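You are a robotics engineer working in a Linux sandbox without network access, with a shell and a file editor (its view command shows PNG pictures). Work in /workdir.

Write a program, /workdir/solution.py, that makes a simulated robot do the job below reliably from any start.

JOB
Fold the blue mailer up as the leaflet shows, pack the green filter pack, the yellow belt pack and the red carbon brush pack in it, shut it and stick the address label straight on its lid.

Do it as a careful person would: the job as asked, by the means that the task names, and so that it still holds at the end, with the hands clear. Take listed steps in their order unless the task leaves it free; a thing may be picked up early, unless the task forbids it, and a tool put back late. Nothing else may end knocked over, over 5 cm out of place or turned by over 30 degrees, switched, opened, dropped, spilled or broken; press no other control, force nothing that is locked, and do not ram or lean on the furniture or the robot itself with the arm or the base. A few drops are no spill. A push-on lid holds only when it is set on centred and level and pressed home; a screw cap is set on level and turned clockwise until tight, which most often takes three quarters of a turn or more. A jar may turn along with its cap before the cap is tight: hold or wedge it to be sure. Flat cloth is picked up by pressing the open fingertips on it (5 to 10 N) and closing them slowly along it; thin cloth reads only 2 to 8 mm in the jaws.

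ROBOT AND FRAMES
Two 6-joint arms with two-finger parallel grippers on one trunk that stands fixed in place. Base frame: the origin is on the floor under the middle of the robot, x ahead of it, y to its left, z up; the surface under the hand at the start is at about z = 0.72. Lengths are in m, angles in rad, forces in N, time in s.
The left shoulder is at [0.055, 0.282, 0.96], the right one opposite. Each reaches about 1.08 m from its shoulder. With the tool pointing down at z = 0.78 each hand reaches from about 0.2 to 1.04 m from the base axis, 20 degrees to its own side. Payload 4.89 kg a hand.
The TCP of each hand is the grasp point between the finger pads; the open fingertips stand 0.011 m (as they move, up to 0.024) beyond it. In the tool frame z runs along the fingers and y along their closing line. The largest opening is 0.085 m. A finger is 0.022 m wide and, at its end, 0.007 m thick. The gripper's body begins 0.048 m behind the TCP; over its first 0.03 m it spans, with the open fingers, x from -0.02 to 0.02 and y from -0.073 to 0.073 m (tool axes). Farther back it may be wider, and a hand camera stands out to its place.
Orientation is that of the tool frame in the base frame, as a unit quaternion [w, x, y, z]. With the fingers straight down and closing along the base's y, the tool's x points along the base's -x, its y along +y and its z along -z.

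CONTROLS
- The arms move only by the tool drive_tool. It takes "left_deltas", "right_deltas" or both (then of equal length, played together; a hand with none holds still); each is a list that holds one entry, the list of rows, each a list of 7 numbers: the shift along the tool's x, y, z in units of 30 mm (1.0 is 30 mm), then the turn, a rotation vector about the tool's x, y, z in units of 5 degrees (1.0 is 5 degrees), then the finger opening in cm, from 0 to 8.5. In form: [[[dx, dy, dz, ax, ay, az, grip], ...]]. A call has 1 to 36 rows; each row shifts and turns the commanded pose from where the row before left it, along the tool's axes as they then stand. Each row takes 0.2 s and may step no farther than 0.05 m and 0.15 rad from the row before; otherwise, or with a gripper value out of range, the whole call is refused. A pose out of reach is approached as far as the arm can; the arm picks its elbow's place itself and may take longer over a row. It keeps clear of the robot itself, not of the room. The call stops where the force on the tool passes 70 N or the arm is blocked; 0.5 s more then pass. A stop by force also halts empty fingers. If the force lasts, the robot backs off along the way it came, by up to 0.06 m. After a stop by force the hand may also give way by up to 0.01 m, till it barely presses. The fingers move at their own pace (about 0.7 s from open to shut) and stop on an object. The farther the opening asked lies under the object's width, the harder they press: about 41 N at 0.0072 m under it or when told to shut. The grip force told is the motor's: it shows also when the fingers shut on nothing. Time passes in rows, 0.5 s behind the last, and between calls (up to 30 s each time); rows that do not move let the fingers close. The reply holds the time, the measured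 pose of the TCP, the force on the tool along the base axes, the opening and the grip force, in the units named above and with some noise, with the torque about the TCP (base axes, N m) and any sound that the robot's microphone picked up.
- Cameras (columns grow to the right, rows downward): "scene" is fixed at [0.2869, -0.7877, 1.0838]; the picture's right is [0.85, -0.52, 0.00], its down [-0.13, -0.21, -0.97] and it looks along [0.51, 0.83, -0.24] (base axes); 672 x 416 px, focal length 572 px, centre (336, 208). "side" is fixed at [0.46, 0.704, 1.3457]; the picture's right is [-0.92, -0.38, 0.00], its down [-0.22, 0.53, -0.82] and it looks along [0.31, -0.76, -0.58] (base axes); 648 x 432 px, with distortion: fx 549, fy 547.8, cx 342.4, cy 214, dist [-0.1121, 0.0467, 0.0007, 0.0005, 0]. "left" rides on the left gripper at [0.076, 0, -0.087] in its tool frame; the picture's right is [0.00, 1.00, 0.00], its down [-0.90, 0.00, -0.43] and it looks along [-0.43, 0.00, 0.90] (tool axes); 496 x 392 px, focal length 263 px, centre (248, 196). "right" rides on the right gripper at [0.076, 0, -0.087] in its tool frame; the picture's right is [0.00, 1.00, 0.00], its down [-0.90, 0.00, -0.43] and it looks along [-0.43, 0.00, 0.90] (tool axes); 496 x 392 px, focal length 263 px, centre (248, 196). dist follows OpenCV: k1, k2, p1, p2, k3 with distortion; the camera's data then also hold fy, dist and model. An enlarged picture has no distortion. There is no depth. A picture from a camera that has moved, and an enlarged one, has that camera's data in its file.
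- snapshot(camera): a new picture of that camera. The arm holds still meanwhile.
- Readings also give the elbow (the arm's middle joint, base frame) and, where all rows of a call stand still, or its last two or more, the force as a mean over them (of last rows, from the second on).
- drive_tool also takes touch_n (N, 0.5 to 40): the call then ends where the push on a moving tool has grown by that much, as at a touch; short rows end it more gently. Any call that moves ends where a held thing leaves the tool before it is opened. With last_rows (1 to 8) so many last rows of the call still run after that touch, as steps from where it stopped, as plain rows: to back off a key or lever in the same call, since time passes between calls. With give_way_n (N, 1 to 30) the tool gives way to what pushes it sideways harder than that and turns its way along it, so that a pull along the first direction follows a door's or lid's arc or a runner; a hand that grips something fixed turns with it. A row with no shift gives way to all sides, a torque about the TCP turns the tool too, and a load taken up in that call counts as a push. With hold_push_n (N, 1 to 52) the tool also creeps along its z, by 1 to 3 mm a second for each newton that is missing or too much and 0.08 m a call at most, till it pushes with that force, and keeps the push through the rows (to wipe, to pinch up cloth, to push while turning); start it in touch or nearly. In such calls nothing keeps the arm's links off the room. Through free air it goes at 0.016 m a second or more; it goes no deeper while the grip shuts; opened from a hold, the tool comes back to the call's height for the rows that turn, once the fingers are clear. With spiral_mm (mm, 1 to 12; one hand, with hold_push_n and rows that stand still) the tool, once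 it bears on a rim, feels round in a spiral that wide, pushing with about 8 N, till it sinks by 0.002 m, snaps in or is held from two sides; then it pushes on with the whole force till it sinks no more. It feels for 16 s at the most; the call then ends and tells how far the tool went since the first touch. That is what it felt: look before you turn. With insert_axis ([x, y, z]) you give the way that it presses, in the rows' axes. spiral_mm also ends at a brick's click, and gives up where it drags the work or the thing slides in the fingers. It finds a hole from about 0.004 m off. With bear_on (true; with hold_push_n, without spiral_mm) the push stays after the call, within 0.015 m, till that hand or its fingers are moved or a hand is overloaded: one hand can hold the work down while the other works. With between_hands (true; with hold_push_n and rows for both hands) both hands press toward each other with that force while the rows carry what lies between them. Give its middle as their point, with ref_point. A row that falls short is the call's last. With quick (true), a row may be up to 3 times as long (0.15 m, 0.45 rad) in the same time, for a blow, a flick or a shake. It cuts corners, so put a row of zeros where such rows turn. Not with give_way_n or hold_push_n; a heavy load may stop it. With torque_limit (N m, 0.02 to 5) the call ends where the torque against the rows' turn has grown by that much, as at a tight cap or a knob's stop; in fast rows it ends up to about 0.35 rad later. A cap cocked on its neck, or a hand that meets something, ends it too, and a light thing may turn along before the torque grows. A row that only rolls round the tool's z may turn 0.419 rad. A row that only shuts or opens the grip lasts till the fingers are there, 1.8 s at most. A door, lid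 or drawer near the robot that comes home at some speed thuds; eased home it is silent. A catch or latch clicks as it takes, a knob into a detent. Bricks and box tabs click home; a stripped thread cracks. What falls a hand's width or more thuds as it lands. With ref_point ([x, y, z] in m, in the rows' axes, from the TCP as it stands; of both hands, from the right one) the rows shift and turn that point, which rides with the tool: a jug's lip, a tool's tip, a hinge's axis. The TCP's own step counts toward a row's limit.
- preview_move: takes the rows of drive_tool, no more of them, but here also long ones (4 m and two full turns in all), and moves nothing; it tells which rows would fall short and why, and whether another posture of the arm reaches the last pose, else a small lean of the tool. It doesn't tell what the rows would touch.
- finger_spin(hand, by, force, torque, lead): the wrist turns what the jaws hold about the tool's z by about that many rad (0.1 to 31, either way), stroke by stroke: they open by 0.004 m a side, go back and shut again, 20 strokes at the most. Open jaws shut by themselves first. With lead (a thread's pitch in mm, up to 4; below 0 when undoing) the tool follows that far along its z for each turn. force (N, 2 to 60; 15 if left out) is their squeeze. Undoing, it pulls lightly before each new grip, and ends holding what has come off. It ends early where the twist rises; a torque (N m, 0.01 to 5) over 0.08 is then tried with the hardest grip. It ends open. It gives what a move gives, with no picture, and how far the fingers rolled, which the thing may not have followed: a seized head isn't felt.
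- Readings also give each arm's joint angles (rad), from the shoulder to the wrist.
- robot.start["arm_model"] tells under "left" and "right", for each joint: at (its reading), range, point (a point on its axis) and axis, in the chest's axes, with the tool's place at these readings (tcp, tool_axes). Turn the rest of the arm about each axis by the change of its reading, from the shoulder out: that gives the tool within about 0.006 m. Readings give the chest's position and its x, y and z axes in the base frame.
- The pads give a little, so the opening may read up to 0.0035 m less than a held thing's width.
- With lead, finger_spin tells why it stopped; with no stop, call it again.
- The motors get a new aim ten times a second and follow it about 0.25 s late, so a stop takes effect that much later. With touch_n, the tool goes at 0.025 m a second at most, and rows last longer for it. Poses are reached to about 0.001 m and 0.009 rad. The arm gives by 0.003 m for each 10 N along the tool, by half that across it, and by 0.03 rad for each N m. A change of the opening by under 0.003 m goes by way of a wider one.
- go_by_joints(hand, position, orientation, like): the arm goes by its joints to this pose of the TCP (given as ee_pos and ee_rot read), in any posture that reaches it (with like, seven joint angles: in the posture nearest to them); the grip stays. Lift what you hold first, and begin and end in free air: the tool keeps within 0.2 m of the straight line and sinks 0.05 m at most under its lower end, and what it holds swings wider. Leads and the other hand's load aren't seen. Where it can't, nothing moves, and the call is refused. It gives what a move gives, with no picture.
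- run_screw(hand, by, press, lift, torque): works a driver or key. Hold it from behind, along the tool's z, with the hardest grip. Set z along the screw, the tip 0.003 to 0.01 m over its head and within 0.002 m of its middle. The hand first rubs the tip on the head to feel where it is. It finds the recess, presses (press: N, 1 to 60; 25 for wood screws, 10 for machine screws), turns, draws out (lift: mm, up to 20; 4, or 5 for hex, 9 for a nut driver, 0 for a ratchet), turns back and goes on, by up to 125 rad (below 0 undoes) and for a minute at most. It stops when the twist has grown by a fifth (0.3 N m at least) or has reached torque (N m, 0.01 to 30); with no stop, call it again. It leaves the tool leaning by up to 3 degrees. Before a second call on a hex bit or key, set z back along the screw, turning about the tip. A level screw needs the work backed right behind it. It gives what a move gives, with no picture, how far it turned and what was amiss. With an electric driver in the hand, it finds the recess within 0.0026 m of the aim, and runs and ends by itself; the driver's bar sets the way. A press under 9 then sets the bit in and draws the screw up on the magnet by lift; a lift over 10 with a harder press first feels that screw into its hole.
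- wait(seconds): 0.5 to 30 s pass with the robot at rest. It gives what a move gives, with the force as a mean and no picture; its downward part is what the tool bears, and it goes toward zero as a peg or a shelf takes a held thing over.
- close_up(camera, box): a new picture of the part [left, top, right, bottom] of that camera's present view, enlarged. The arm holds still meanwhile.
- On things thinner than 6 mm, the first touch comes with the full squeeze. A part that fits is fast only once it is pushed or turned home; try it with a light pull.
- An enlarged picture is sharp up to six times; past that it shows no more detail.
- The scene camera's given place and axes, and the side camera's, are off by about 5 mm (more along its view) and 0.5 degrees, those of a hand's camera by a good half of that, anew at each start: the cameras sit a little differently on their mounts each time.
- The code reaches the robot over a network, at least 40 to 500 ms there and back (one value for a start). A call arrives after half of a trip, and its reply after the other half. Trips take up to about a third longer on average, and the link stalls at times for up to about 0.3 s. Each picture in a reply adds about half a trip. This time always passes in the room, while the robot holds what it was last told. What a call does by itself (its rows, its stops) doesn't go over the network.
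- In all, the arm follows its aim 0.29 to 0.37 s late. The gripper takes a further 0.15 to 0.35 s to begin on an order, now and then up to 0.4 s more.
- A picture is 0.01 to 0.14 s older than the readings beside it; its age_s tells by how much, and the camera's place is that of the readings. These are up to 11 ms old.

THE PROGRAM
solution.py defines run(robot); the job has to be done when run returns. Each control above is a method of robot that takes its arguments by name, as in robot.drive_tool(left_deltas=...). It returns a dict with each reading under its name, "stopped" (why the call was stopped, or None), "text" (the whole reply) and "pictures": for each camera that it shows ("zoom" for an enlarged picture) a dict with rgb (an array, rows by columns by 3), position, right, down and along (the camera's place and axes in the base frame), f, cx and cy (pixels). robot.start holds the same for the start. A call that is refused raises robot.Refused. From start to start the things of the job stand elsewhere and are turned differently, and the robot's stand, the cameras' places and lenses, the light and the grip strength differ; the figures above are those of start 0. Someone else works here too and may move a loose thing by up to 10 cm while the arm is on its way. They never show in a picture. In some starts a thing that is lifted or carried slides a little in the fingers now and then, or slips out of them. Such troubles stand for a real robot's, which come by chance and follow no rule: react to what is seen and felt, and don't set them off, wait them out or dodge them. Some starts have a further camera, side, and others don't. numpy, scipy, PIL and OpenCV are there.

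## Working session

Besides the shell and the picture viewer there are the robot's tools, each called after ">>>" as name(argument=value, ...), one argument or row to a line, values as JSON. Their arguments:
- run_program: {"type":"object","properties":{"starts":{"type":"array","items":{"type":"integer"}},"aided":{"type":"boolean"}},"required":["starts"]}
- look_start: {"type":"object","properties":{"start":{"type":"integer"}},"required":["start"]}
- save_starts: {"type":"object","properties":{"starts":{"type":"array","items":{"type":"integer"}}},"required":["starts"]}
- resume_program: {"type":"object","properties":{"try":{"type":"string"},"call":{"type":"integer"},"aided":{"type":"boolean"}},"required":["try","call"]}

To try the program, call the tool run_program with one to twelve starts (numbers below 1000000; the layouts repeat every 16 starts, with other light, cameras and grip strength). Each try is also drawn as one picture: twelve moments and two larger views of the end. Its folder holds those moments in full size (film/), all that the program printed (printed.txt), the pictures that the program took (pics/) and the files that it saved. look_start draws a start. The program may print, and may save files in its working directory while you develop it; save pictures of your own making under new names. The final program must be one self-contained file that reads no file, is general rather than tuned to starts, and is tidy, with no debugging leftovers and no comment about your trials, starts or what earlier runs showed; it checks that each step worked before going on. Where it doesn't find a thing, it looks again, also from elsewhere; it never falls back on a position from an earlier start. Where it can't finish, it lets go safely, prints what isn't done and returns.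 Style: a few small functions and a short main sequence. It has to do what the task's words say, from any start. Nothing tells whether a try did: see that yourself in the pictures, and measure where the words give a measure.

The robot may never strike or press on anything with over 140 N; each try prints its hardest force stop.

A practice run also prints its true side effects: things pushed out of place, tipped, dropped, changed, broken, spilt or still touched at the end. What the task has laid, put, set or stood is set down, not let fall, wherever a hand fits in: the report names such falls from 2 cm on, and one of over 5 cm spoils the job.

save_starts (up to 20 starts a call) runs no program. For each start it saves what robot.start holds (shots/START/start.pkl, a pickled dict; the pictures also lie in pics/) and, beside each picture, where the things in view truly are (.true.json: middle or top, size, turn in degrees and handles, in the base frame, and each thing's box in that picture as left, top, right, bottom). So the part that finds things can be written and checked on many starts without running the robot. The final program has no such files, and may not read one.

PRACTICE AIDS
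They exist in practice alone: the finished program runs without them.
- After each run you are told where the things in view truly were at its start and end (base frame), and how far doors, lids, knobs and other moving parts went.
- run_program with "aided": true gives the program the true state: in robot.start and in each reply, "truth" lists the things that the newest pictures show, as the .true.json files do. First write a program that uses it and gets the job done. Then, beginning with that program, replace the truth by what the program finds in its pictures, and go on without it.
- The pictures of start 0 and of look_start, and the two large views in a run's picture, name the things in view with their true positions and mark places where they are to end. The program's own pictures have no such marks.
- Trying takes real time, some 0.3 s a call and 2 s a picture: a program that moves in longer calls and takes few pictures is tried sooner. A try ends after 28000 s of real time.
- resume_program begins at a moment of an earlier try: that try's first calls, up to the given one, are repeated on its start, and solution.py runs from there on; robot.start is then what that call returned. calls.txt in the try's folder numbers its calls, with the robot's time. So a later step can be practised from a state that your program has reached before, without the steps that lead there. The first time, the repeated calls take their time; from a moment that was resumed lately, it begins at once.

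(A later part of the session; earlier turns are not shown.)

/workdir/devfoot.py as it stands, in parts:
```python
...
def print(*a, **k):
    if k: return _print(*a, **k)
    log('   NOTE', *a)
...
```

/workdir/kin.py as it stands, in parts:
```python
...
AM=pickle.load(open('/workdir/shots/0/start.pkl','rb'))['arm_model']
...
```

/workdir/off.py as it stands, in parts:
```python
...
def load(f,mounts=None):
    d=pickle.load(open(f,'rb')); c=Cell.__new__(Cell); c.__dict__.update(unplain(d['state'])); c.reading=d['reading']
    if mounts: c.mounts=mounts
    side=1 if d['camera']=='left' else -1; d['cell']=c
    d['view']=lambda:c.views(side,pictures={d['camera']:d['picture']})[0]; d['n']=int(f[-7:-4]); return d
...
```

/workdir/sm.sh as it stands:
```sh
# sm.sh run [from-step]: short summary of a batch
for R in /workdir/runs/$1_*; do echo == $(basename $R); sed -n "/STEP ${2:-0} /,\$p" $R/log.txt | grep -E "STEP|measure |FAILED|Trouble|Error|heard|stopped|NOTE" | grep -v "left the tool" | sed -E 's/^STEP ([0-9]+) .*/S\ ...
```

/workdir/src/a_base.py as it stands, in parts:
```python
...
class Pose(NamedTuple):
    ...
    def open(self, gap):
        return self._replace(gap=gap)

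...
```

>>> run_program(
  starts=[0,3,11,14],
  aided=true,
)

```text
start 0: the program ran to its end; ended at 612 s after 242 calls; force stops 0; side effects: none; picture: runs/059_start0/film.png
truly, at the start (base frame, m): blue mailer middle [0.676, -0.041, 0.721], turned -92.0 degrees; green filter pack middle [0.752, 0.267, 0.729], turned -176.0 degrees; blue mailer inside top [0.68, -0.041, 0.723], turned -92.0 degrees; yellow belt pack middle [0.934, 0.267, 0.728], turned 32.0 degrees; red carbon brush pack middle [0.905, 0.148, 0.729], turned -23.0 degrees; address label middle [0.806, -0.305, 0.795], turned -128.0 degrees; blue mailer left inner wall middle [0.684, 0.158, 0.721], turned to 0.0 degrees (shut 90.0, open 0.0); blue mailer left wall top middle [0.683, 0.124, 0.721], turned to 0.0 degrees (shut 90.0, open 0.0); blue mailer left outer wall middle [0.682, 0.089, 0.721], turned to -0.0 degrees (shut 90.0, open 0.0); blue mailer left front ear middle [0.597, 0.081, 0.721], turned to -0.0 degrees (shut 90.0, open 0.0); blue mailer right inner wall middle [0.667, -0.239, 0.721], turned to 0.0 degrees (shut 90.0, open 0.0); blue mailer right wall top middle [0.669, -0.205, 0.721], turned to 0.0 degrees (shut 90.0, open 0.0); blue mailer left back ear middle [0.765, 0.074, 0.721], turned to 0.0 degrees (shut 90.0, open 0.0); label feeder middle [0.844, -0.335, 0.757], turned -128.0 degrees; blue mailer right outer wall middle [0.67, -0.17, 0.721], turned to -0.0 degrees (shut 90.0, open 0.0); blue mailer right front ear middle [0.587, -0.155, 0.721], turned to -0.0 degrees (shut 90.0, open 0.0)
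truly, at the end (base frame, m): blue mailer middle [0.648, -0.014, 0.721], turned -96.0 degrees; green filter pack middle [0.648, -0.068, 0.732], turned 173.0 degrees; blue mailer inside top [0.652, -0.014, 0.723], turned -96.0 degrees; yellow belt pack middle [0.652, -0.005, 0.731], turned -6.0 degrees; red carbon brush pack middle [0.656, 0.051, 0.732], turned -7.0 degrees; address label middle [0.644, -0.032, 0.784], turned -96.0 degrees; blue mailer right wall top middle [0.638, -0.108, 0.785], turned to 80.3 degrees (shut 90.0, open 0.0); blue mailer left wall top middle [0.659, 0.081, 0.785], turned to 89.5 degrees (shut 90.0, open 0.0); blue mailer right lid wing middle [0.64, -0.101, 0.759], turned to 89.1 degrees (shut 90.0, open 0.0); blue mailer right front ear middle [0.608, -0.105, 0.752], turned to 89.5 degrees (shut 90.0, open 0.0); blue mailer right outer wall middle [0.638, -0.112, 0.753], turned to 89.6 degrees (shut 90.0, open 0.0); blue mailer left front ear middle [0.629, 0.084, 0.752], turned to 89.5 degrees (shut 90.0, open 0.0); blue mailer left lid wing middle [0.659, 0.072, 0.759], turned to 91.5 degrees (shut 90.0, open 0.0); blue mailer right inner wall middle [0.638, -0.105, 0.755], turned to 98.9 degrees (shut 90.0, open 0.0); blue mailer left outer wall middle [0.659, 0.084, 0.753], turned to 89.6 degrees (shut 90.0, open 0.0); blue mailer left inner wall middle [0.658, 0.077, 0.754], turned to 89.9 degrees (shut 90.0, open 0.0)
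truly, parts that move: blue mailer left inner wall turns from 90 (shut) to 0 (open) degrees: 0 at the start, 0 to 109.6 on the way, 89.9 at the end; blue mailer left wall top turns from 90 (shut) to 0 (open) degrees: 0 at the start, 0 to 90.5 on the way, 89.5 at the end; blue mailer left outer wall turns from 90 (shut) to 0 (open) degrees: -0 at the start, -0.1 to 90.4 on the way, 89.6 at the end; blue mailer left front ear turns from 90 (shut) to 0 (open) degrees: -0 at the start, -41.4 to 159.9 on the way, 89.5 at the end; blue mailer right inner wall turns from 90 (shut) to 0 (open) degrees: 0 at the start, 0 to 110 on the way, 98.9 at the end; blue mailer right wall top turns from 90 (shut) to 0 (open) degrees: 0 at the start, -0.4 to 80.8 on the way, 80.3 at the end; blue mailer left back ear turns from 90 (shut) to 0 (open) degrees: 0 at the start, -34.3 to 159.4 on the way, 89.5 at the end; blue mailer right outer wall turns from 90 (shut) to 0 (open) degrees: -0 at the start, -0 to 90.3 on the way, 89.6 at the end

start 3: the program ran to its end; ended at 360 s after 131 calls; force stops 0; side effects: none; picture: runs/059_start3/film.png
truly, at the start (base frame, m): blue mailer middle [0.711, 0.025, 0.721], turned -114.0 degrees; green filter pack middle [0.737, 0.313, 0.729], turned 150.0 degrees; blue mailer inside top [0.715, 0.023, 0.723], turned -114.0 degrees; yellow belt pack middle [1.025, 0.352, 0.728], turned 100.0 degrees; red carbon brush pack middle [0.957, 0.2, 0.729], turned -137.0 degrees; address label middle [0.909, -0.281, 0.795], turned -94.0 degrees; blue mailer right inner wall middle [0.631, -0.157, 0.721], turned to 0.0 degrees (shut 90.0, open 0.0); blue mailer right wall top middle [0.645, -0.126, 0.721], turned to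 0.0 degrees (shut 90.0, open 0.0); blue mailer right outer wall middle [0.659, -0.094, 0.721], turned to -0.0 degrees (shut 90.0, open 0.0); blue mailer right front ear middle [0.587, -0.05, 0.721], turned to -0.0 degrees (shut 90.0, open 0.0); blue mailer right back ear middle [0.74, -0.117, 0.721], turned to 0.0 degrees (shut 90.0, open 0.0); blue mailer front wall middle [0.634, 0.059, 0.721], turned to 0.0 degrees (shut 90.0, open 0.0); blue mailer right lid wing middle [0.821, -0.144, 0.721], turned to 0.0 degrees (shut 90.0, open 0.0); blue mailer back wall middle [0.789, -0.009, 0.721], turned to -0.0 degrees (shut 90.0, open 0.0); blue mailer left front ear middle [0.682, 0.167, 0.721], turned to -0.0 degrees (shut 90.0, open 0.0); blue mailer lid middle [0.866, -0.043, 0.721], turned to -0.0 degrees (shut 90.0, open 0.0)
truly, at the end (base frame, m): blue mailer middle [0.652, 0.048, 0.721], turned -92.0 degrees; green filter pack middle [0.737, 0.313, 0.729], turned 150.0 degrees; blue mailer inside top [0.656, 0.048, 0.723], turned -92.0 degrees; yellow belt pack middle [1.025, 0.352, 0.728], turned 100.0 degrees; red carbon brush pack middle [0.957, 0.2, 0.729], turned -137.0 degrees; address label middle [0.909, -0.281, 0.795], turned -94.0 degrees; blue mailer left lid wing middle [0.718, 0.156, 0.836], turned to 0.0 degrees (shut 90.0, open 0.0); blue mailer right lid wing middle [0.711, -0.064, 0.836], turned to 0.4 degrees (shut 90.0, open 0.0); blue mailer right inner wall middle [0.648, -0.064, 0.793], turned to 68.4 degrees (shut 90.0, open 0.0); blue mailer right wall top middle [0.647, -0.091, 0.774], turned to 30.2 degrees (shut 90.0, open 0.0); blue mailer tuck flap middle [0.721, 0.046, 0.916], turned to 1.0 degrees (shut 90.0, open 0.0); blue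 mailer right front ear middle [0.618, -0.046, 0.752], turned to 89.0 degrees (shut 90.0, open 0.0); blue mailer left front ear middle [0.624, 0.143, 0.752], turned to 92.5 degrees (shut 90.0, open 0.0); blue mailer right outer wall middle [0.648, -0.07, 0.746], turned to 50.6 degrees (shut 90.0, open 0.0); blue mailer lid middle [0.714, 0.046, 0.836], turned to -1.0 degrees (shut 90.0, open 0.0); blue mailer left back ear middle [0.687, 0.143, 0.753], turned to 87.6 degrees (shut 90.0, open 0.0)
truly, parts that move: blue mailer right inner wall turns from 90 (shut) to 0 (open) degrees: 0 at the start, 0 to 117.3 on the way, 68.4 at the end; blue mailer right wall top turns from 90 (shut) to 0 (open) degrees: 0 at the start, -0.3 to 82.3 on the way, 30.2 at the end; blue mailer right outer wall turns from 90 (shut) to 0 (open) degrees: -0 at the start, -0 to 89.8 on the way, 50.6 at the end; blue mailer right front ear turns from 90 (shut) to 0 (open) degrees: -0 at the start, -43.5 to 161.7 on the way, 89 at the end; blue mailer right back ear turns from 90 (shut) to 0 (open) degrees: 0 at the start, -32.8 to 161.7 on the way, 90.5 at the end; blue mailer front wall turns from 90 (shut) to 0 (open) degrees: 0 at the start, 0 to 151 on the way, 87.9 at the end; blue mailer right lid wing turns from 90 (shut) to 0 (open) degrees: 0 at the start, 0 to 4.4 on the way, 0.4 at the end; blue mailer back wall turns from 90 (shut) to 0 (open) degrees: -0 at the start, -0 to 149.4 on the way, 91.9 at the end
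failed at 7 lock the right wall

start 11: the program ran to its end; ended at 291 s after 128 calls; force stops 0; side effects: none; picture: runs/059_start11/film.png
truly, at the start (base frame, m): blue mailer middle [0.648, -0.106, 0.721], turned -77.0 degrees; green filter pack middle [0.462, 0.15, 0.729], turned 71.0 degrees; blue mailer inside top [0.652, -0.105, 0.723], turned -77.0 degrees; yellow belt pack middle [0.644, 0.342, 0.728], turned -124.0 degrees; red carbon brush pack middle [0.686, 0.23, 0.729], turned -66.0 degrees; address label middle [0.94, -0.314, 0.795], turned -49.0 degrees; blue mailer right inner wall middle [0.695, -0.3, 0.721], turned to 0.0 degrees (shut 90.0, open 0.0); blue mailer right wall top middle [0.687, -0.267, 0.721], turned to 0.0 degrees (shut 90.0, open 0.0); blue mailer right outer wall middle [0.679, -0.233, 0.721], turned to -0.0 degrees (shut 90.0, open 0.0); blue mailer right front ear middle [0.595, -0.241, 0.721], turned to -0.0 degrees (shut 90.0, open 0.0); blue mailer right back ear middle [0.757, -0.202, 0.721], turned to 0.0 degrees (shut 90.0, open 0.0); blue mailer left inner wall middle [0.602, 0.087, 0.721], turned to 0.0 degrees (shut 90.0, open 0.0); blue mailer right lid wing middle [0.838, -0.174, 0.721], turned to 0.0 degrees (shut 90.0, open 0.0); blue mailer left wall top middle [0.61, 0.054, 0.721], turned to 0.0 degrees (shut 90.0, open 0.0); blue mailer front wall middle [0.566, -0.126, 0.721], turned to 0.0 degrees (shut 90.0, open 0.0); blue mailer back wall middle [0.731, -0.086, 0.721], turned to -0.0 degrees (shut 90.0, open 0.0)
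truly, at the end (base frame, m): blue mailer middle [0.619, -0.113, 0.721], turned -52.0 degrees; green filter pack middle [0.462, 0.15, 0.729], turned 71.0 degrees; blue mailer inside top [0.622, -0.11, 0.723], turned -52.0 degrees; yellow belt pack middle [0.644, 0.342, 0.728], turned -124.0 degrees; red carbon brush pack middle [0.686, 0.23, 0.729], turned -66.0 degrees; address label middle [0.94, -0.314, 0.795], turned -49.0 degrees; blue mailer right front ear middle [0.642, -0.243, 0.751], turned to -14.5 degrees (shut 90.0, open 0.0); blue mailer right lid wing middle [0.751, -0.15, 0.833], turned to 0.4 degrees (shut 90.0, open 0.0); blue mailer right wall top middle [0.72, -0.243, 0.722], turned to -0.4 degrees (shut 90.0, open 0.0); blue mailer right inner wall middle [0.741, -0.27, 0.722], turned to 0.3 degrees (shut 90.0, open 0.0); blue mailer right outer wall middle [0.698, -0.215, 0.722], turned to 0.4 degrees (shut 90.0, open 0.0); blue mailer right back ear middle [0.743, -0.165, 0.749], turned to -13.1 degrees (shut 90.0, open 0.0); blue mailer left lid wing middle [0.616, 0.025, 0.833], turned to 0.1 degrees (shut 90.0, open 0.0); blue mailer front wall middle [0.575, -0.147, 0.753], turned to 86.0 degrees (shut 90.0, open 0.0); blue mailer lid middle [0.683, -0.063, 0.833], turned to -0.7 degrees (shut 90.0, open 0.0); blue mailer tuck flap middle [0.699, -0.051, 0.91], turned to 1.1 degrees (shut 90.0, open 0.0)
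truly, parts that move: blue mailer right inner wall turns from 90 (shut) to 0 (open) degrees: 0 at the start, 0 to 2.8 on the way, 0.3 at the end; blue mailer right wall top turns from 90 (shut) to 0 (open) degrees: 0 at the start, -0.4 to 3.2 on the way, -0.4 at the end; blue mailer right outer wall turns from 90 (shut) to 0 (open) degrees: -0 at the start, -0 to 6.5 on the way, 0.4 at the end; blue mailer right front ear turns from 90 (shut) to 0 (open) degrees: -0 at the start, -35.3 to -0 on the way, -14.5 at the end; blue mailer right back ear turns from 90 (shut) to 0 (open) degrees: 0 at the start, -33 to 0.1 on the way, -13.1 at the end; blue mailer left inner wall turns from 90 (shut) to 0 (open) degrees: 0 at the start, 0 to 0 on the way, -0 at the end; blue mailer right lid wing turns from 90 (shut) to 0 (open) degrees: 0 at the start, -1 to 1.2 on the way, 0.4 at the end; blue mailer left wall top turns from 90 (shut) to 0 (open) degrees: 0 at the start, 0 to 0.8 on the way, 0.6 at the end
failed at 6 fold the right ears

start 14: the program ran to its end; ended at 713 s after 246 calls; force stops 0; side effects: none; picture: runs/059_start14/film.png
truly, at the start (base frame, m): blue mailer middle [0.732, 0.098, 0.721], turned -74.0 degrees; green filter pack middle [0.871, 0.426, 0.729], turned 87.0 degrees; blue mailer inside top [0.736, 0.099, 0.723], turned -74.0 degrees; yellow belt pack middle [0.669, 0.439, 0.728], turned -99.0 degrees; red carbon brush pack middle [0.819, 0.322, 0.729], turned 169.0 degrees; address label middle [0.771, -0.206, 0.795], turned -113.0 degrees; blue mailer right front ear middle [0.683, -0.038, 0.721], turned to -0.0 degrees (shut 90.0, open 0.0); blue mailer front wall middle [0.65, 0.076, 0.721], turned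 to 0.0 degrees (shut 90.0, open 0.0); blue mailer right outer wall middle [0.767, -0.027, 0.721], turned to -0.0 degrees (shut 90.0, open 0.0); blue mailer right wall top middle [0.776, -0.06, 0.721], turned to 0.0 degrees (shut 90.0, open 0.0); blue mailer right inner wall middle [0.786, -0.093, 0.721], turned to 0.0 degrees (shut 90.0, open 0.0); blue mailer left inner wall middle [0.678, 0.29, 0.721], turned to 0.0 degrees (shut 90.0, open 0.0); label feeder middle [0.815, -0.225, 0.757], turned -113.0 degrees; blue mailer left wall top middle [0.688, 0.257, 0.721], turned to 0.0 degrees (shut 90.0, open 0.0); blue mailer left front ear middle [0.62, 0.19, 0.721], turned to -0.0 degrees (shut 90.0, open 0.0); blue mailer left outer wall middle [0.697, 0.224, 0.721], turned to -0.0 degrees (shut 90.0, open 0.0)
truly, at the end (base frame, m): blue mailer middle [0.65, 0.159, 0.721], turned -96.0 degrees; green filter pack middle [0.656, 0.163, 0.732], turned -6.0 degrees; blue mailer inside top [0.654, 0.159, 0.723], turned -96.0 degrees; yellow belt pack middle [0.646, 0.1, 0.731], turned 173.0 degrees; red carbon brush pack middle [0.659, 0.221, 0.732], turned 174.0 degrees; address label middle [0.645, 0.139, 0.784], turned -97.0 degrees; blue mailer left wall top middle [0.66, 0.254, 0.785], turned to 90.1 degrees (shut 90.0, open 0.0); blue mailer right wall top middle [0.639, 0.065, 0.785], turned to 88.7 degrees (shut 90.0, open 0.0); blue mailer left front ear middle [0.63, 0.257, 0.752], turned to 89.5 degrees (shut 90.0, open 0.0); blue mailer left lid wing middle [0.661, 0.245, 0.759], turned to 91.1 degrees (shut 90.0, open 0.0); blue mailer left outer wall middle [0.661, 0.257, 0.753], turned to 89.6 degrees (shut 90.0, open 0.0); blue mailer right front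 ear middle [0.609, 0.068, 0.752], turned to 89.5 degrees (shut 90.0, open 0.0); blue mailer right outer wall middle [0.639, 0.061, 0.753], turned to 89.6 degrees (shut 90.0, open 0.0); blue mailer right lid wing middle [0.642, 0.074, 0.759], turned to 94.4 degrees (shut 90.0, open 0.0); blue mailer left inner wall middle [0.66, 0.25, 0.754], turned to 89.2 degrees (shut 90.0, open 0.0); blue mailer right inner wall middle [0.64, 0.068, 0.754], turned to 90.6 degrees (shut 90.0, open 0.0)
truly, parts that move: blue mailer right front ear turns from 90 (shut) to 0 (open) degrees: -0 at the start, -38.4 to 165.9 on the way, 89.5 at the end; blue mailer front wall turns from 90 (shut) to 0 (open) degrees: 0 at the start, 0 to 149.6 on the way, 89.1 at the end; blue mailer right outer wall turns from 90 (shut) to 0 (open) degrees: -0 at the start, -0 to 90.4 on the way, 89.6 at the end; blue mailer right wall top turns from 90 (shut) to 0 (open) degrees: 0 at the start, -0.4 to 92.8 on the way, 88.7 at the end; blue mailer right inner wall turns from 90 (shut) to 0 (open) degrees: 0 at the start, 0 to 110.3 on the way, 90.6 at the end; blue mailer left inner wall turns from 90 (shut) to 0 (open) degrees: 0 at the start, 0 to 110.7 on the way, 89.2 at the end; blue mailer left wall top turns from 90 (shut) to 0 (open) degrees: 0 at the start, 0 to 91.1 on the way, 90.1 at the end; blue mailer left front ear turns from 90 (shut) to 0 (open) degrees: -0 at the start, -38.4 to 159 on the way, 89.5 at the end
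```

```bash
cd /workdir; W=200 ./sm.sh 059 4
```

```text
== 059_start0
S4 0.68 moved [-1.7 0.3] 0.3 ERR [-0.5 0. ] -0.1 F=101/84 RFE=-9/-18 B=87/87 LBE=-16/-14 RBE=-17/-14 | 
S5 0.86 moved [-0.8 -0.2] 0.0 ERR [-0.7 0.1] -0.1 F=101/88 LFE=88/89 B=75/74 LBE=100/89 | 
S6 0.90 moved [-1.3 -0.3] -0.1 ERR [-0.4 0.3] -0.0 F=101/88 RFE=88/92 B=73/73 RBE=96/90 | 
S7#102 t=265 attempt>lock_side:880 R[ -5.5 -91.6 67.9] F[-3.2 -0.1 21.4] g0.0 heard: click, click
 0.92 moved [-0.7 1.3] -0.2 ERR [-0.8 -0.2] -0.1 F=102/90 B=83/82 RO=89/90 RT=90/81 RI=90/98 | 
S8 NOTE Trouble: the side wall does not fold flat
 0.84 moved [-0.8 0.7] 0.1 ERR [-1. -1.] 0.1 F=103/90 B=91/-99 RT=90/81 LO=51/51 LT=90/55 LI=70/43 | 
#129 t=347 attempt>lock_side:880 L[-5.8 93.8 66.9] F[-6.4 -0.6 25.2] g0.0 heard: click, click
 0.92 moved [ 0.8 -0.5] 0.1 ERR [-0.8 -0.3] -0.0 F=103/90 B=90/-99 RT=90/81 RI=90/99 LO=89/90 LT=90/90 LI=90/-99 | 
S9#145 t=374 pack_all>place_pack:964 L[ 4.9 -20.9 13.3] F[-0.1 0.4 0.7] g49.9 stopped in row 6 (left hand): the force on the tool changed by as much as was asked; the commanded pose now li
#160 t=401 pack_all>place_pack:964 L[ 3.1 23. 12.5] F[-0. 0.1 -0.9] g36.1 stopped in row 6 (left hand): the force on the tool changed by as much as was asked; the commanded pose now li
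#175 t=428 pack_all>place_pack:964 L[ 2. 9.2 13. ] F[ 0.3 -0.2 -0.5] g41.1 stopped in row 6 (left hand): the force on the tool changed by as much as was asked; the commanded pose now li
 0.93 moved [0.2 0.1] 0.1 ERR [-0. -0.3] -0.1 F=103/90 B=90/-99 RT=89/81 | 
S10 0.91 moved [-0.3 -0.9] 0.4 ERR [0.3 0.6] -0.4 F=104/90 B=90/-99 RT=89/81 RI=90/99 LWg=92/92 | 
S11 0.94 moved [ 1.5 -0. ] 0.1 ERR [-0.2 0.7] -0.2 F=105/90 B=91/-99 RT=89/81 RWg=88/89 | 
S12 0.88 moved [2.1 0.2] 0.5 ERR [-0.3 0.8] 0.0 F=105/90 B=88/-99 RT=89/80 RI=90/99 T=70/68 | 
S13 0.95 moved [-0.1 -0.3] -0.1 ERR [-0.2 1.1] -0.2 F=105/89 B=89/-99 RT=89/80 RI=90/99 L=112/-99 | 
S14S15 0.96 moved [ 0.3 -0.4] -0.2 ERR [-0.4 0.5] -0.1 F=106/89 B=88/-99 RT=89/80 RI=90/99 | 
== 059_start11
S4 0.70 moved [-1.1 -0. ] 0.1 ERR [-0.2 0.3] 0.6 F=84/84 LFE=-2/-15 B=87/86 LBE=-15/-13 RBE=-15/-13 | 
S5 0.84 moved [-0.3 -0.2] -0.0 ERR [-1.3 0.4] 0.6 F=85/86 LFE=88/93 B=73/72 LBE=89/89 | 
S6 0.74 moved [1.1 1. ] -0.2 ERR [-0.9 -0.5] 0.0 F=87/86 RFE=-14/-99 B=75/75 RBE=-13/-99 | 
 NOTE Trouble: the right front ear crease stands at -14 degrees
 0.83 moved [ 0.7 -0.2] -0.1 ERR [-1.6 -0.3] 0.1 F=87/86 RFE=88/-14 B=76/75 RBE=-14/-13 | 
 0.73 moved [1.7 0.8] -0.0 ERR [-0.5 -0.7] 0.1 F=87/86 RFE=-13/-99 B=74/75 RBE=-14/-99 | 
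 NOTE Trouble: the right front ear crease stands at -13 degrees
 0.81 moved [ 0.7 -0.3] -0.0 ERR [-1.3 -0.4] 0.2 F=87/86 RFE=88/-14 B=75/75 RBE=-13/-13 | 
 0.72 moved [-1.7 1.2] -0.5 ERR [-0.3 -1. ] 0.3 F=87/86 RFE=-13/-99 B=76/76 RBE=-13/-99 | 
 NOTE Trouble: the right front ear crease stands at -13 degrees
 0.84 moved [ 0.8 -0.1] -0.0 ERR [-1.1 -0.8] 0.3 F=87/86 RFE=88/-14 B=76/76 RBE=-13/-13 | 
FAILED Traceback (most recent call last):
 if not any(attempt(cell, step, expected) for _ in range(TRIES)): raise Trouble('gave up')
<run_path>.Trouble: gave up
== 059_start14
S4 0.77 moved [-1.4 0.7] 0.4 ERR [-0.7 -0.9] -0.4 F=104/84 B=88/88 LBE=-15/-15 RBE=-16/-15 | 
S5 0.68 moved [-1.1 -0.9] 0.1 ERR [-0.5 -1.1] 0.5 F=104/88 LFE=88/90 B=85/74 LBE=89/90 | 
S6 0.93 moved [-1.2 -0.2] -0.2 ERR [-0.3 -1. ] -0.4 F=105/88 RFE=88/94 B=74/74 RBE=90/90 | 
S7#100 t=300 attempt>lock_side:877 R[ -4.9 -94.9 34.6] F[-5.2 -2.4 28.3] g9.5 heard: click, click
 0.87 moved [1.4 1.7] -0.0 ERR [-0.8 -1.6] -0.3 F=106/90 B=85/85 RO=89/90 RT=90/89 RI=90/90 | 
S8#116 t=352 attempt>lock_side:877 L[-4.8 96.6 31.1] F[-6.5 -7.4 26. ] g9.4 R[-54.2 -49.4 32.6] F[0.8 5.9 1.6] g3.2 heard: click, click
 0.88 moved [-0.1 -0.3] 0.0 ERR [-0.9 -0.3] 0.0 F=105/90 B=85/-99 LO=89/90 LT=90/90 LI=90/89 | 
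S9#134 t=390 pack_all>place_pack:964 L[ 3.6 -20.4 13.4] F[-0.5 0.6 0.1] g41.1 stopped in row 6 (left hand): the force on the tool changed by as much as was asked; the commanded pose now li
#149 t=423 pack_all>place_pack:964 L[ 3.4 23. 14.9] F[ 1. -0.8 0.1] g36.0 stopped in row 6 (left hand): the force on the tool changed by as much as was asked; the commanded pose now li
#164 t=458 pack_all>place_pack:964 L[ 4. 4. 14.4] F[ 0.6 -0.7 0.3] g49.7 stopped in row 6 (left hand): the force on the tool changed by as much as was asked; the commanded pose now li
 0.88 moved [-0. 0.2] -0.0 ERR [-0.8 -0.5] 0.1 F=105/90 B=85/-99 | 
S10 0.87 moved [ 0. -0.6] -0.0 ERR [-0.9 0.1] -0.3 F=106/90 B=90/-99 LWg=88/91 | 
S11 0.88 moved [0.8 0.1] -0.2 ERR [-0.7 0.2] -0.1 F=106/90 B=91/-99 RWg=93/94 | 
S12 0.76 moved [0.8 0.3] 0.4 ERR [-0.5 -0. ] 0.2 F=107/90 B=95/-99 T=37/33 | 
 NOTE Trouble: the tuck crease stands at 37 degrees
 0.77 moved [-0. -0.] 0.1 ERR [-0.5 -0. ] 0.1 F=107/90 B=95/-99 T=37/33 | 
 0.79 moved [0.7 0.1] -0.2 ERR [-0.2 0. ] 0.3 F=107/90 B=95/-99 RWg=102/94 T=70/62 | 
S13 0.92 moved [ 0.3 -0.1] -0.1 ERR [-0.5 0.1] -0.0 F=107/89 B=89/-99 RWg=102/94 L=112/-99 | 
S14S15 0.91 moved [ 0.8 -0.3] 0.2 ERR [-0.2 -0.5] 0.1 F=108/89 B=89/-99 RWg=102/94 | 
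== 059_start3
S4 0.87 moved [-1.4 0.5] 0.1 ERR [-0.8 -1.1] 0.6 F=84/85 B=87/86 LBE=-14/-13 RBE=-14/-13 | 
S5 0.92 moved [ 0.5 -0.7] 0.0 ERR [-0.3 -0.3] 0.5 F=86/88 LFE=88/93 B=73/73 LBE=89/88 | 
S6 0.94 moved [-2.1 -0.3] -0.2 ERR [-0.1 -0.1] -0.3 F=87/88 RFE=88/91 B=72/72 RBE=96/90 | 
S7 NOTE Trouble: the side wall does not fold flat
 0.82 moved [-1. 1.8] 0.9 ERR [-1.2 -0. ] -0.3 F=86/88 B=84/83 RBE=95/87 RO=52/51 RT=80/48 RI=90/55 | 
 NOTE Trouble: the side wall does not fold flat
#111 t=308 attempt>let_go:1154 R[ -6.7 -95.4 40.9] F[ 0.6 -0.4 0.2] g35.4 stopped in row 2 (right hand): the force on the tool changed by as much as was asked; the commanded pose now l
 NOTE matches [np.float64(0.8), np.float64(0.83)]
 0.83 moved [ 2.3 41.9] 0.1 ERR [-0.9 -0.8] -0.1 F=85/88 B=85/85 RO=51/51 RT=80/47 RI=90/56 | 
 NOTE Trouble: the side wall does not fold flat
#125 t=351 attempt>let_go:1154 R[ -5.1 -89.9 57.1] F[ 0.8 -0.9 3.6] g36.7 stopped in row 2 (right hand): the force on the tool changed by as much as was asked; the commanded pose now l
 0.79 moved [0.3 5. ] 0.1 ERR [-1.3 -0.8] -0.2 F=85/88 B=86/86 RO=50/51 RT=90/30 RI=90/68 | 
FAILED Traceback (most recent call last):
 if not any(attempt(cell, step, expected) for _ in range(TRIES)): raise Trouble('gave up')
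<run_path>.Trouble: gave up
```

View /workdir/runs/059_start0/film.png

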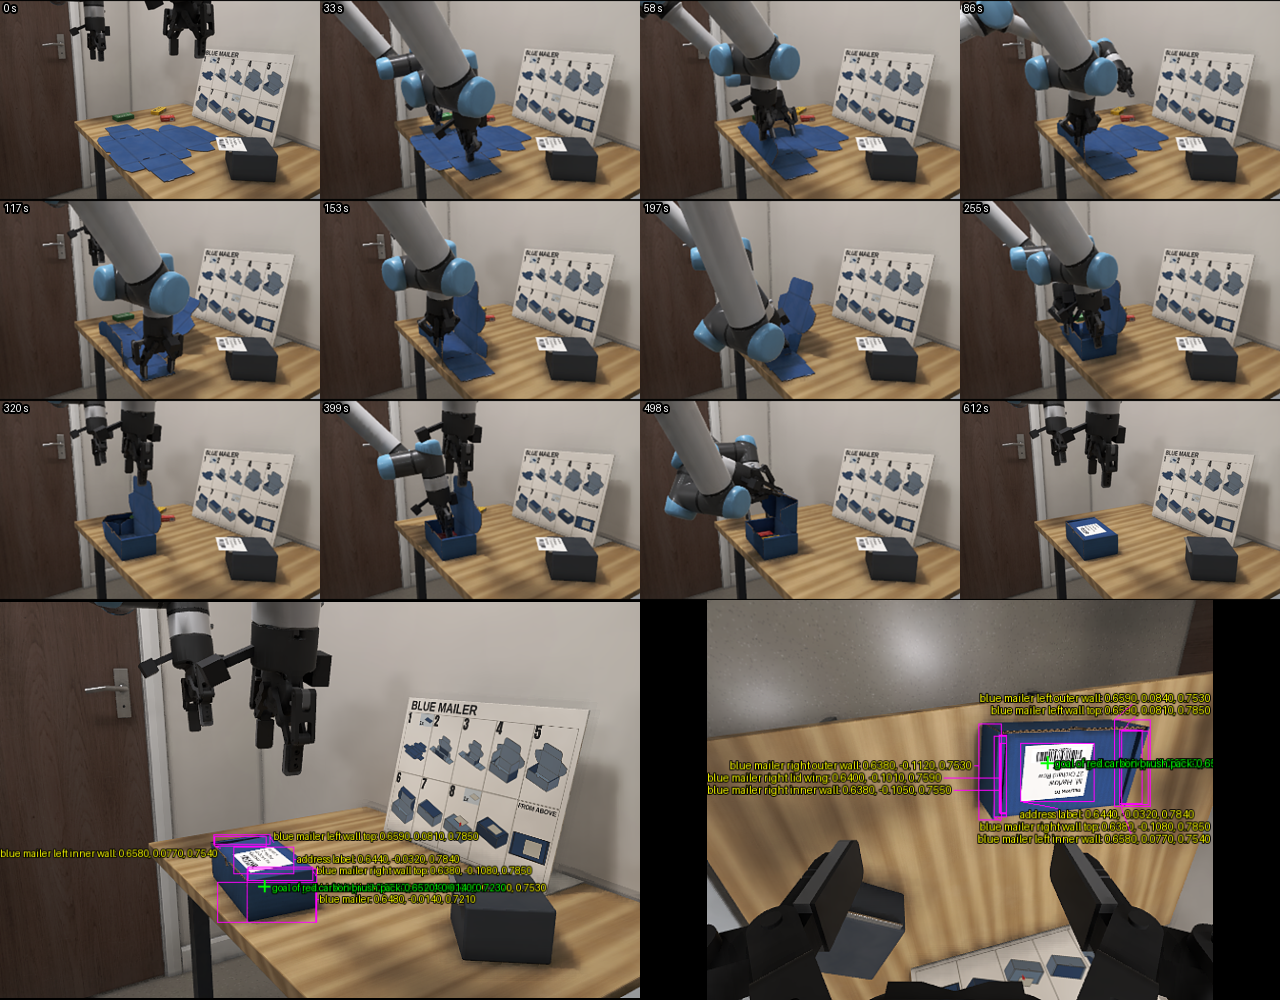

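```bash
cd /workdir && sed -n '/STEP 6/,$p' runs/059_start11/log.txt | cut -c1-200 | head -12; echo; sed -n '/STEP 7/,$p' runs/059_start3/log.txt | cut -c1-150 | grep -v measure| sed -n 6,34p; echo;  sed -n '/STEP 7/,/STEP 9/p' runs/059_start0/log.txt | cut -c1-150 | grep -E "lock_side:8(7|8)|regain"; echo; sed -n '/STEP 12/,/STEP 13/p' runs/059_start14/log.txt | cut -c1-170 | grep -E "fold_tuck"
```

```text
STEP 6 fold the right ears (call 78)
#79 t=189 fold_ears>grip_wall:721 L[-53.   50.8  33.1] F[ 0.3 -0.6 -0.8] g2.7
#80 t=192 attempt>fold_ears:812 R[  82.4 -168.4   76.1] F[-0.5  0.7 -0.7] g0.0 right hand out of reach, approached as far as the arm can: row 6 (row 6: joint 3 at its end (1 is at the shoul
#81 t=194 attempt>fold_ears:812 R[  82.3 -168.3   76.3] F[-0.5  0.2  0. ] g0.0
#82 t=195 attempt>fold_ears:813 R[  79.1 -171.4   76.5] F[-0.1 -0.9  0.3] g0.0 right hand out of reach, approached as far as the arm can: row 2 (row 2: joint 3 at its end (1 is at the shoul
#83 t=203 attempt>fold_ears:815 R[   1.4 -107.8   64.3] F[ 0.7 -2.8  2.4] g0.0
#84 t=204 attempt>fold_ears:815 R[   1.5 -107.7   64.3] F[-0.6 -2.   2.2] g0.0
#85 t=206 attempt>fold_ears:816 R[  37.8 -149.3  111.4] F[-0.   0.4 -0.1] g0.0
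#86 t=208 fold_ears>release_wall:728 L[-53.4  69.2 103.5] F[ 0.5  0.1 -1.1] g34.8
#87 t=210 measure>look_round:538 L[-50.6 100.4 150.1] F[ 0.2 -0.4 -0.2] g85.0 R[  83.7 -193.2  197.2] F[0.7 0.4 0. ] g84.9 right hand out of reach, approached as far as the arm can: row 3 (row 3: join
   measure 0.74 moved [1.1 1. ] -0.2 z 719.8 ERR [-0.9 -0.5] 0.0 F=87/86 RFE=-14/-99 B=75/75 RBE=-13/-99 | 
   NOTE Trouble: the right front ear crease stands at -14 degrees

#95 t=244 lock_side>roll_side:852 R[ -38.7 -209.7   16.4] F[-1.  -0.3  0.1] g0.1
#96 t=246 roll_side>tilt:734 L[-53.5  49.5  33.7] F[1.9 1.4 2.3] g3.4
#97 t=254 lock_side>roll_side:854 R[ -6.  -77.3  68.2] F[0.9 0.2 2.4] g50.4
#98 t=260 attempt>lock_side:873 R[ -6.2 -93.9  36.4] F[0.5 4.7 0.2] g16.4
#99 t=263 attempt>lock_side:874 R[ -5.9 -94.3  36.9] F[0.3 2.7 1.9] g14.7
   NOTE Trouble: the side wall does not fold flat
#100 t=266 attempt>let_go:1156 L[-53.8  56.4 147.2] F[ 0.5 -0.3 -0.2] g33.8
#101 t=269 attempt>let_go:1156 R[-10.7 -93.9 150.4] F[-0.6 -0.3 -0.1] g43.9
#105 t=279 lock_side>grip_wall:721 L[-52.3  50.4  32.7] F[-0.4  0.1  0.4] g3.0
#106 t=285 lock_side>right_back_wall:825 R[  -0.8 -189.5  251.2] F[-0.1  0.5 -0.6] g0.3
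#107 t=291 lock_side>regain_side:862 R[ -6.1 -78.4  53.5] F[ 2.6 -7.1  6.2] g58.0
#108 t=296 attempt>lock_side:873 R[ -6.6 -95.   42.2] F[-0.1 -2.1  8.6] g39.5
#109 t=303 attempt>lock_side:874 R[ -6.5 -95.7  41.6] F[ 0.2 -1.8  9.2] g36.3
   NOTE Trouble: the side wall does not fold flat
#110 t=307 attempt>let_go:1156 L[-53.5  56.3 146.9] F[0.4 0.2 0.1] g32.8 R[ -6.5 -95.6  41.6] F[ 1.1 -1.7  8.6] g36.3
#111 t=308 attempt>let_go:1154 R[ -6.7 -95.4  40.9] F[ 0.6 -0.4  0.2] g35.4 stopped in row 2 (right hand): the force on the tool changed by as much as
#112 t=312 attempt>let_go:1156 R[-10.8 -94.7 155.7] F[ 0.   0.  -0.5] g65.8
   NOTE matches [np.float64(0.8), np.float64(0.83)]
#119 t=325 lock_side>grip_wall:721 L[-55.5  51.8  31.2] F[-0.3 -0.8  0.4] g2.7
#120 t=331 lock_side>right_back_wall:825 R[  -1.6 -189.9  250.6] F[-0.2 -0.1  0.2] g0.3
#121 t=337 lock_side>regain_side:862 L[-55.5  53.3  30.8] F[-1.1  7.1 -0.5] g3.2 R[ -5.3 -78.5  54.1] F[ 0.7 -8.2  9.4] g56.3
#122 t=342 attempt>lock_side:873 R[ -6.3 -88.8  58.1] F[-6.9 10.5 39.9] g39.5
#123 t=344 attempt>lock_side:874 R[ -6.2 -88.9  57.9] F[-3.6 10.9 39.1] g38.3
   NOTE Trouble: the side wall does not fold flat
#124 t=350 attempt>let_go:1156 L[-52.9  57.2 146.8] F[-0.8 -0.  -0.1] g32.9 R[ -6.  -90.3  56.6] F[-4.8  7.7 36.2] g38.3
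#125 t=351 attempt>let_go:1154 R[ -5.1 -89.9  57.1] F[ 0.8 -0.9  3.6] g36.7 stopped in row 2 (right hand): the force on the tool changed by as much as
#126 t=354 attempt>let_go:1156 R[ -9.  -89.4 168.9] F[-0.1  0.6  0.3] g66.6
FAILED Traceback (most recent call last):
  File "solution.py", line 1243, in run

#98 t=255 attempt>lock_side:873 R[ -6.8 -93.   37.4] F[0.1 6.  0.6] g15.2
#99 t=257 attempt>lock_side:874 R[ -6.5 -94.9  38. ] F[-0.3  3.1  0.2] g9.1
#100 t=260 attempt>lock_side:877 R[ -6.4 -94.5  37.7] F[-7.5 -3.8 37. ] g9.1
#101 t=262 attempt>lock_side:879 R[ -5.7 -91.9  81.5] F[ 0.7  0.7 -0.1] g0.0
#102 t=265 attempt>lock_side:880 R[ -5.5 -91.6  67.9] F[-3.2 -0.1 21.4] g0.0 heard: click, click
#103 t=266 attempt>lock_side:881 R[ -15.8 -132.7  137.6] F[-0.5 -0.6  0.9] g0.0
#115 t=308 attempt>lock_side:873 L[-5.2 93.4 35.3] F[-0.7 -7.1  2.1] g18.1 R[-54.6 -47.3  33.3] F[ 0.9  7.  -2.3] g2.7
#116 t=310 attempt>lock_side:874 L[-5.3 93.7 35.6] F[-0.3 -4.7  2.3] g17.6 R[-54.8 -47.4  33.1] F[ 0.   6.2 -2.8] g2.7
#123 t=332 lock_side>regain_side:862 L[-5.9 80.9 50.5] F[-0.2  0.4  0.1] g49.7 stopped in row 24 (left hand): the held thing left the tool; the comman
#124 t=333 lock_side>regain_side:862 L[-6.6 77.7 48. ] F[0.9 0.1 0.1] g49.7
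#125 t=338 attempt>lock_side:873 L[-6.6 94.1 35. ] F[-0.5 -6.9  0.2] g16.2 R[-53.2 -47.2  32.9] F[ 1.2  6.2 -0.5] g2.8
#126 t=340 attempt>lock_side:874 L[-6.4 95.8 34.9] F[-0.9 -3.5 -0.9] g9.4
#127 t=342 attempt>lock_side:877 L[-6.2 95.6 34.6] F[-10.3  -2.7  31.8] g9.4 R[-53.3 -48.3  32.7] F[1.5 6.2 0.3] g2.8
#128 t=345 attempt>lock_side:879 L[-5.8 94.  79.9] F[ 0.2 -0.1 -0.1] g0.0
#129 t=347 attempt>lock_side:880 L[-5.8 93.8 66.9] F[-6.4 -0.6 25.2] g0.0 heard: click, click
#130 t=349 attempt>lock_side:881 L[-17.3 133.3 133.2] F[-0.9 -0.2 -0.4] g0.0

#188 t=527 fold_tuck>brace:987 L[ -2.2 105.8  62.1] F[-2.1 -0.3 24. ] g63.7
#189 t=535 attempt>fold_tuck:1026 L[ -2.2 106.   62.1] F[-2.   0.2 23.7] g63.7 R[ 60.7 -29.3 197.4] F[-0.4 -1.7  1.6] g2.8
#190 t=538 attempt>fold_tuck:1028 L[ -1.9 106.4  61.9] F[-2.4  0.3 23.1] g63.7 R[ 35.  -29.5 181.9] F[-2.  -1.5  0. ] g3.3
#191 t=544 attempt>fold_tuck:1029 L[ -1.9 106.2  61.8] F[-0.6  0.5 23.8] g63.7 R[ 20.9 -29.1 134.6] F[-2.7 -0.   8.7] g41.1
#192 t=547 attempt>fold_tuck:1030 L[ -1.9 106.5  61.6] F[-2.5  0.8 22. ] g63.7 R[-47.8 -29.8 218.8] F[-0.1 -0.6  0.8] g40.1
#193 t=548 fold_tuck>release_brace:991 L[ -4.4 116.7  79.4] F[-0.4 -0.9  0.7] g61.6 stopped in row 2 (left hand): the held thing left the tool; the commanded pose is now 
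#194 t=550 fold_tuck>release_brace:991 L[ -5.  134.1 130.4] F[ 0.5 -0.2  0.1] g61.6
#203 t=573 fold_tuck>brace:987 L[ -3.6 105.4  62.2] F[-5.4 -1.  24.4] g63.7
#204 t=580 attempt>fold_tuck:1026 L[ -3.4 105.4  62.3] F[-1.8 -0.4 25. ] g63.7 R[ 61.6 -29.6 197.5] F[-0.2 -0.1  1.1] g0.0
#205 t=583 attempt>fold_tuck:1028 L[ -3.5 105.4  62.2] F[-2.4 -0.2 24.2] g63.7 R[ 34.8 -30.1 183.4] F[-2.   1.4  3.4] g0.0
#206 t=589 attempt>fold_tuck:1029 L[ -3.5 105.4  62.1] F[-2.5 -0.7 23.2] g63.7 R[ 21.3 -30.6 134. ] F[-2.7  0.   6.9] g44.0
#207 t=592 attempt>fold_tuck:1030 L[ -3.3 105.5  62. ] F[-1.3  0.5 23.7] g63.7 R[-46.4 -28.7 219.8] F[ 0.5 -0.1  0.1] g40.7
#208 t=594 fold_tuck>release_brace:991 L[ -3.7 119.7  89. ] F[-0.   0.4  0.6] g61.4 stopped in row 2 (left hand): the held thing left the tool; the commanded pose is now 
#209 t=595 fold_tuck>release_brace:991 L[ -5.9 133.5 131.3] F[-0.5 -0.4  0.3] g61.4
```

```bash
cd /workdir && sed -n '80,82p' runs/059_start11/calls.txt | cut -c1-700; grep -h "out of reach" runs/05[679]*/log.txt | cut -c1-130 | head -20; ls runs/059_start11 | head -8; cat kin.py | cut -c1-200; grep -E "STEP 6" -A3 runs/057_start11/log.txt | cut -c1-200
```

```text
80 191.6 s drive_tool
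81 193.5 s drive_tool
82 194.6 s drive_tool
#80 t=192 attempt>fold_ears:812 R[  82.4 -168.4   76.1] F[-0.5  0.7 -0.7] g0.0 right hand out of reach, approached as far as the a
#82 t=195 attempt>fold_ears:813 R[  79.1 -171.4   76.5] F[-0.1 -0.9  0.3] g0.0 right hand out of reach, approached as far as the a
#87 t=210 measure>look_round:538 L[-50.6 100.4 150.1] F[ 0.2 -0.4 -0.2] g85.0 R[  83.7 -193.2  197.2] F[0.7 0.4 0. ] g84.9 right h
#91 t=216 attempt>let_go:1156 R[  82.3 -193.7  203.5] F[-0.   0.8  0.6] g84.9 right hand out of reach, approached as far as the ar
#96 t=228 attempt>fold_ears:812 R[  81.2 -168.5   70.1] F[-0.1 -0.1 -0.9] g0.0 right hand out of reach, approached as far as the a
#98 t=231 attempt>fold_ears:813 R[  77.2 -170.9   71. ] F[0.3 0.  0.8] g0.0 right hand out of reach, approached as far as the arm 
#103 t=246 measure>look_round:538 L[-49.3  98.5 150. ] F[0.3 0.5 0.4] g85.0 R[  81.9 -195.1  194.9] F[-1.   0.4 -0.2] g85.0 right 
#107 t=252 attempt>let_go:1156 R[  79.3 -195.7  201.6] F[-0.4 -0.1 -0.2] g85.0 right hand out of reach, approached as far as the a
#112 t=263 attempt>fold_ears:812 R[  80.8 -168.    72. ] F[-0.4 -0.6  0.6] g0.2 right hand out of reach, approached as far as the 
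#114 t=266 attempt>fold_ears:813 R[  77.4 -171.2   72.7] F[-0.1  0.4 -0.7] g0.2 right hand out of reach, approached as far as the 
#119 t=282 measure>look_round:538 L[-51.1  98.5 149.5] F[ 0.2 -0.3 -0.7] g85.0 R[  80.9 -193.7  194.8] F[ 0.1 -0.7 -0.7] g85.0 rig
#123 t=287 attempt>let_go:1156 R[  83.8 -194.1  201. ] F[ 0.9  0.  -0.2] g85.0 right hand out of reach, approached as far as the a
calls.txt
film
film.png
log.txt
marks.pkl
pics
printed.txt
snap_002.pkl
import numpy as np, pickle
from scipy.spatial.transform import Rotation as Rot
from scipy.optimize import least_squares
AM=pickle.load(open('/workdir/shots/0/start.pkl','rb'))['arm_model']
J=[0,1,3,4,5,6]
def fk(h,q,full=False):
    m=AM[h]; R=np.eye(3); t=np.zeros(3); pts=[]
    for k,j in enumerate(J):
        a=np.array(m['axis'][j]); a/=np.linalg.norm(a); p=np.array(m['point'][j])
        pts.append(R@p+t+[0,0,.96])
        Rj=Rot.from_rotvec(a*(q[k]-m['at'][j])).as_matrix()
        t=R@(p-Rj@p)+t; R=R@Rj
    P=R@np.array(m['tcp'])+t+[0,0,.96]; Rt=R@np.array(m['tool_axes']).T
    return (P,Rt,pts) if full else (P,Rt)
def ik(h,P,R,q0=None):
    m=AM[h]; q0=np.array([m['at'][j] for j in J]) if q0 is None else q0
    lo=[m['range'][j][0] for j in J]; hi=[m['range'][j][1] for j in J]
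    def f(q):
        p,r=fk(h,q); return np.r_[p-P,0.3*Rot.from_matrix(r@R.T).as_rotvec()]
    s=least_squares(f,np.clip(q0,np.array(lo)+1e-4,np.array(hi)-1e-4),bounds=(lo,hi)); return s.x,np.linalg.norm(s.fun)
STEP 6 fold the right ears (call 77)
#78 t=185 fold_ears>grip_wall:713 L[-54.7  49.6  34.5] F[-0.8  0.4  0.6] g2.7
#79 t=193 run>fold_ears:805 R[ 35.3 -59.9  20. ] F[-0.5  0.  -0.5] g0.0
#80 t=194 run>fold_ears:805 R[ 35.3 -59.9  20. ] F[-1.1 -1.2 -0.2] g0.0
```

```bash
cd /workdir && python3 dry.py 11 | cut -c1-250 | tail -20; python3 - <<'E'
import pickle,numpy as np
m=pickle.load(open('/workdir/runs/059_start11/marks.pkl','rb'))
print(m[6][1]['box'], m[6][2]['right_joint angles'], m[6][2]['left_joint angles'])
import glob
for f in sorted(glob.glob('/workdir/runs/059_start11/snap_*.pkl'))[-12:-6]:
    d=pickle.load(open(f,'rb')); print(f[-7:],d['reading']['right_joint angles'],d['reading']['text'][-600:] if f.endswith('088.pkl') else '')
d=pickle.load(open('/workdir/runs/059_start11/snap_088.pkl','rb')); print(d['reading']['text']); print(d['reading']['stopped'], d['reading'].keys())
import kin; print(kin.AM['right']['range'])
E
```

```text
11 goal [ 609. -117.   40.] shift [-35.  20.] turn 27 clear [51. 19. 22. 22.] t=493 raked [] 
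('Frame', (np.float64(618.2385529937716), np.float64(-115.51059708592443), np.float64(719.8085266880377), np.float64(38.3722580498714))) [-0.059, 0.464, 0.0, 1.372, 1.695, 1.419, -0.744] [0.522, 0.157, 0.0, 1.885, 2.243, 1.491, 1.199]
093.pkl [-0.066, 0.531, 0.0, 1.564, 1.957, 1.415, -0.744] 
094.pkl [-0.066, 0.531, 0.0, 1.564, 1.957, 1.415, -0.744] 
104.pkl [0.099, 1.279, 0.0, 0.024, 0.836, 1.593, -0.925] 
105.pkl [0.099, 1.279, 0.0, 0.024, 0.836, 1.593, -0.925] 
109.pkl [-0.061, 0.538, 0.0, 1.555, 1.953, 1.414, -0.742] 
110.pkl [-0.061, 0.538, 0.0, 1.555, 1.953, 1.414, -0.742] 
t: 210.1
left_ee_pos: [0.5146, -0.0662, 0.8803]
left_ee_rot: [0.101, 0.249, 0.961, -0.072]
left_ft_force: [0.4, -0.2, -0.2]
left_ft_torque: [-0.01, 0.02, 0.03]
left_finger_gap: 0.0853
left_gripper_force: 0.0
left_joint angles: [0.59, 0.466, 0.0, 1.792, 2.496, 1.503, 0.093]
left_elbow: [0.2148, 0.3108, 1.3426]
right_ee_pos: [0.8086, -0.2143, 0.9266]
right_ee_rot: [-0.216, -0.478, 0.847, 0.081]
right_ft_force: [0.3, 0.8, 0.0]
right_ft_torque: [0.01, 0.02, 0.02]
right_finger_gap: 0.0849
right_gripper_force: 0.1
right_joint angles: [0.103, 1.272, 0.0, 0.031, 0.84, 1.595, -0.92]
right_elbow: [0.4629, -0.3734, 1.0882]
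right hand out of reach, approached as far as the arm can: row 3 (row 3: joint 3 at its end (1 is at the shoulder); short by 0.026 m and 0.017 rad)
left joints allow a turn about the tool's z of: [3.142, -2.967]
right joints allow a turn about the tool's z of: [3.84, -2.094]
chest position: [-0.0001, 0.0, 0.9602]
chest axes: [[1.0, 0.0, 0.0], [0.0, 1.0, 0.0], [0.0, 0.0, 1.0]]
None dict_keys(['stopped', 'text', 't', 'left_ee_pos', 'left_ee_rot', 'left_ft_force', 'left_ft_torque', 'left_finger_gap', 'left_gripper_force', 'left_joint angles', 'left_elbow', 'right_ee_pos', 'right_ee_rot', 'right_ft_force', 'right_ft_torque', 'right_finger_gap', 'right_gripper_force', 'right_joint angles', 'right_elbow', 'right hand out of reach, approached as far as the arm can', "left joints allow a turn about the tool's z of", "right joints allow a turn about the tool's z of", 'chest position', 'chest axes'])
[[-2.96706, 2.96706], [-1.65806, 1.95477], [0.0, 0.0], [0.03491, 2.86234], [-1.15192, 4.76475], [-2.96706, 2.96706], [-3.05433, 3.05433]]
```

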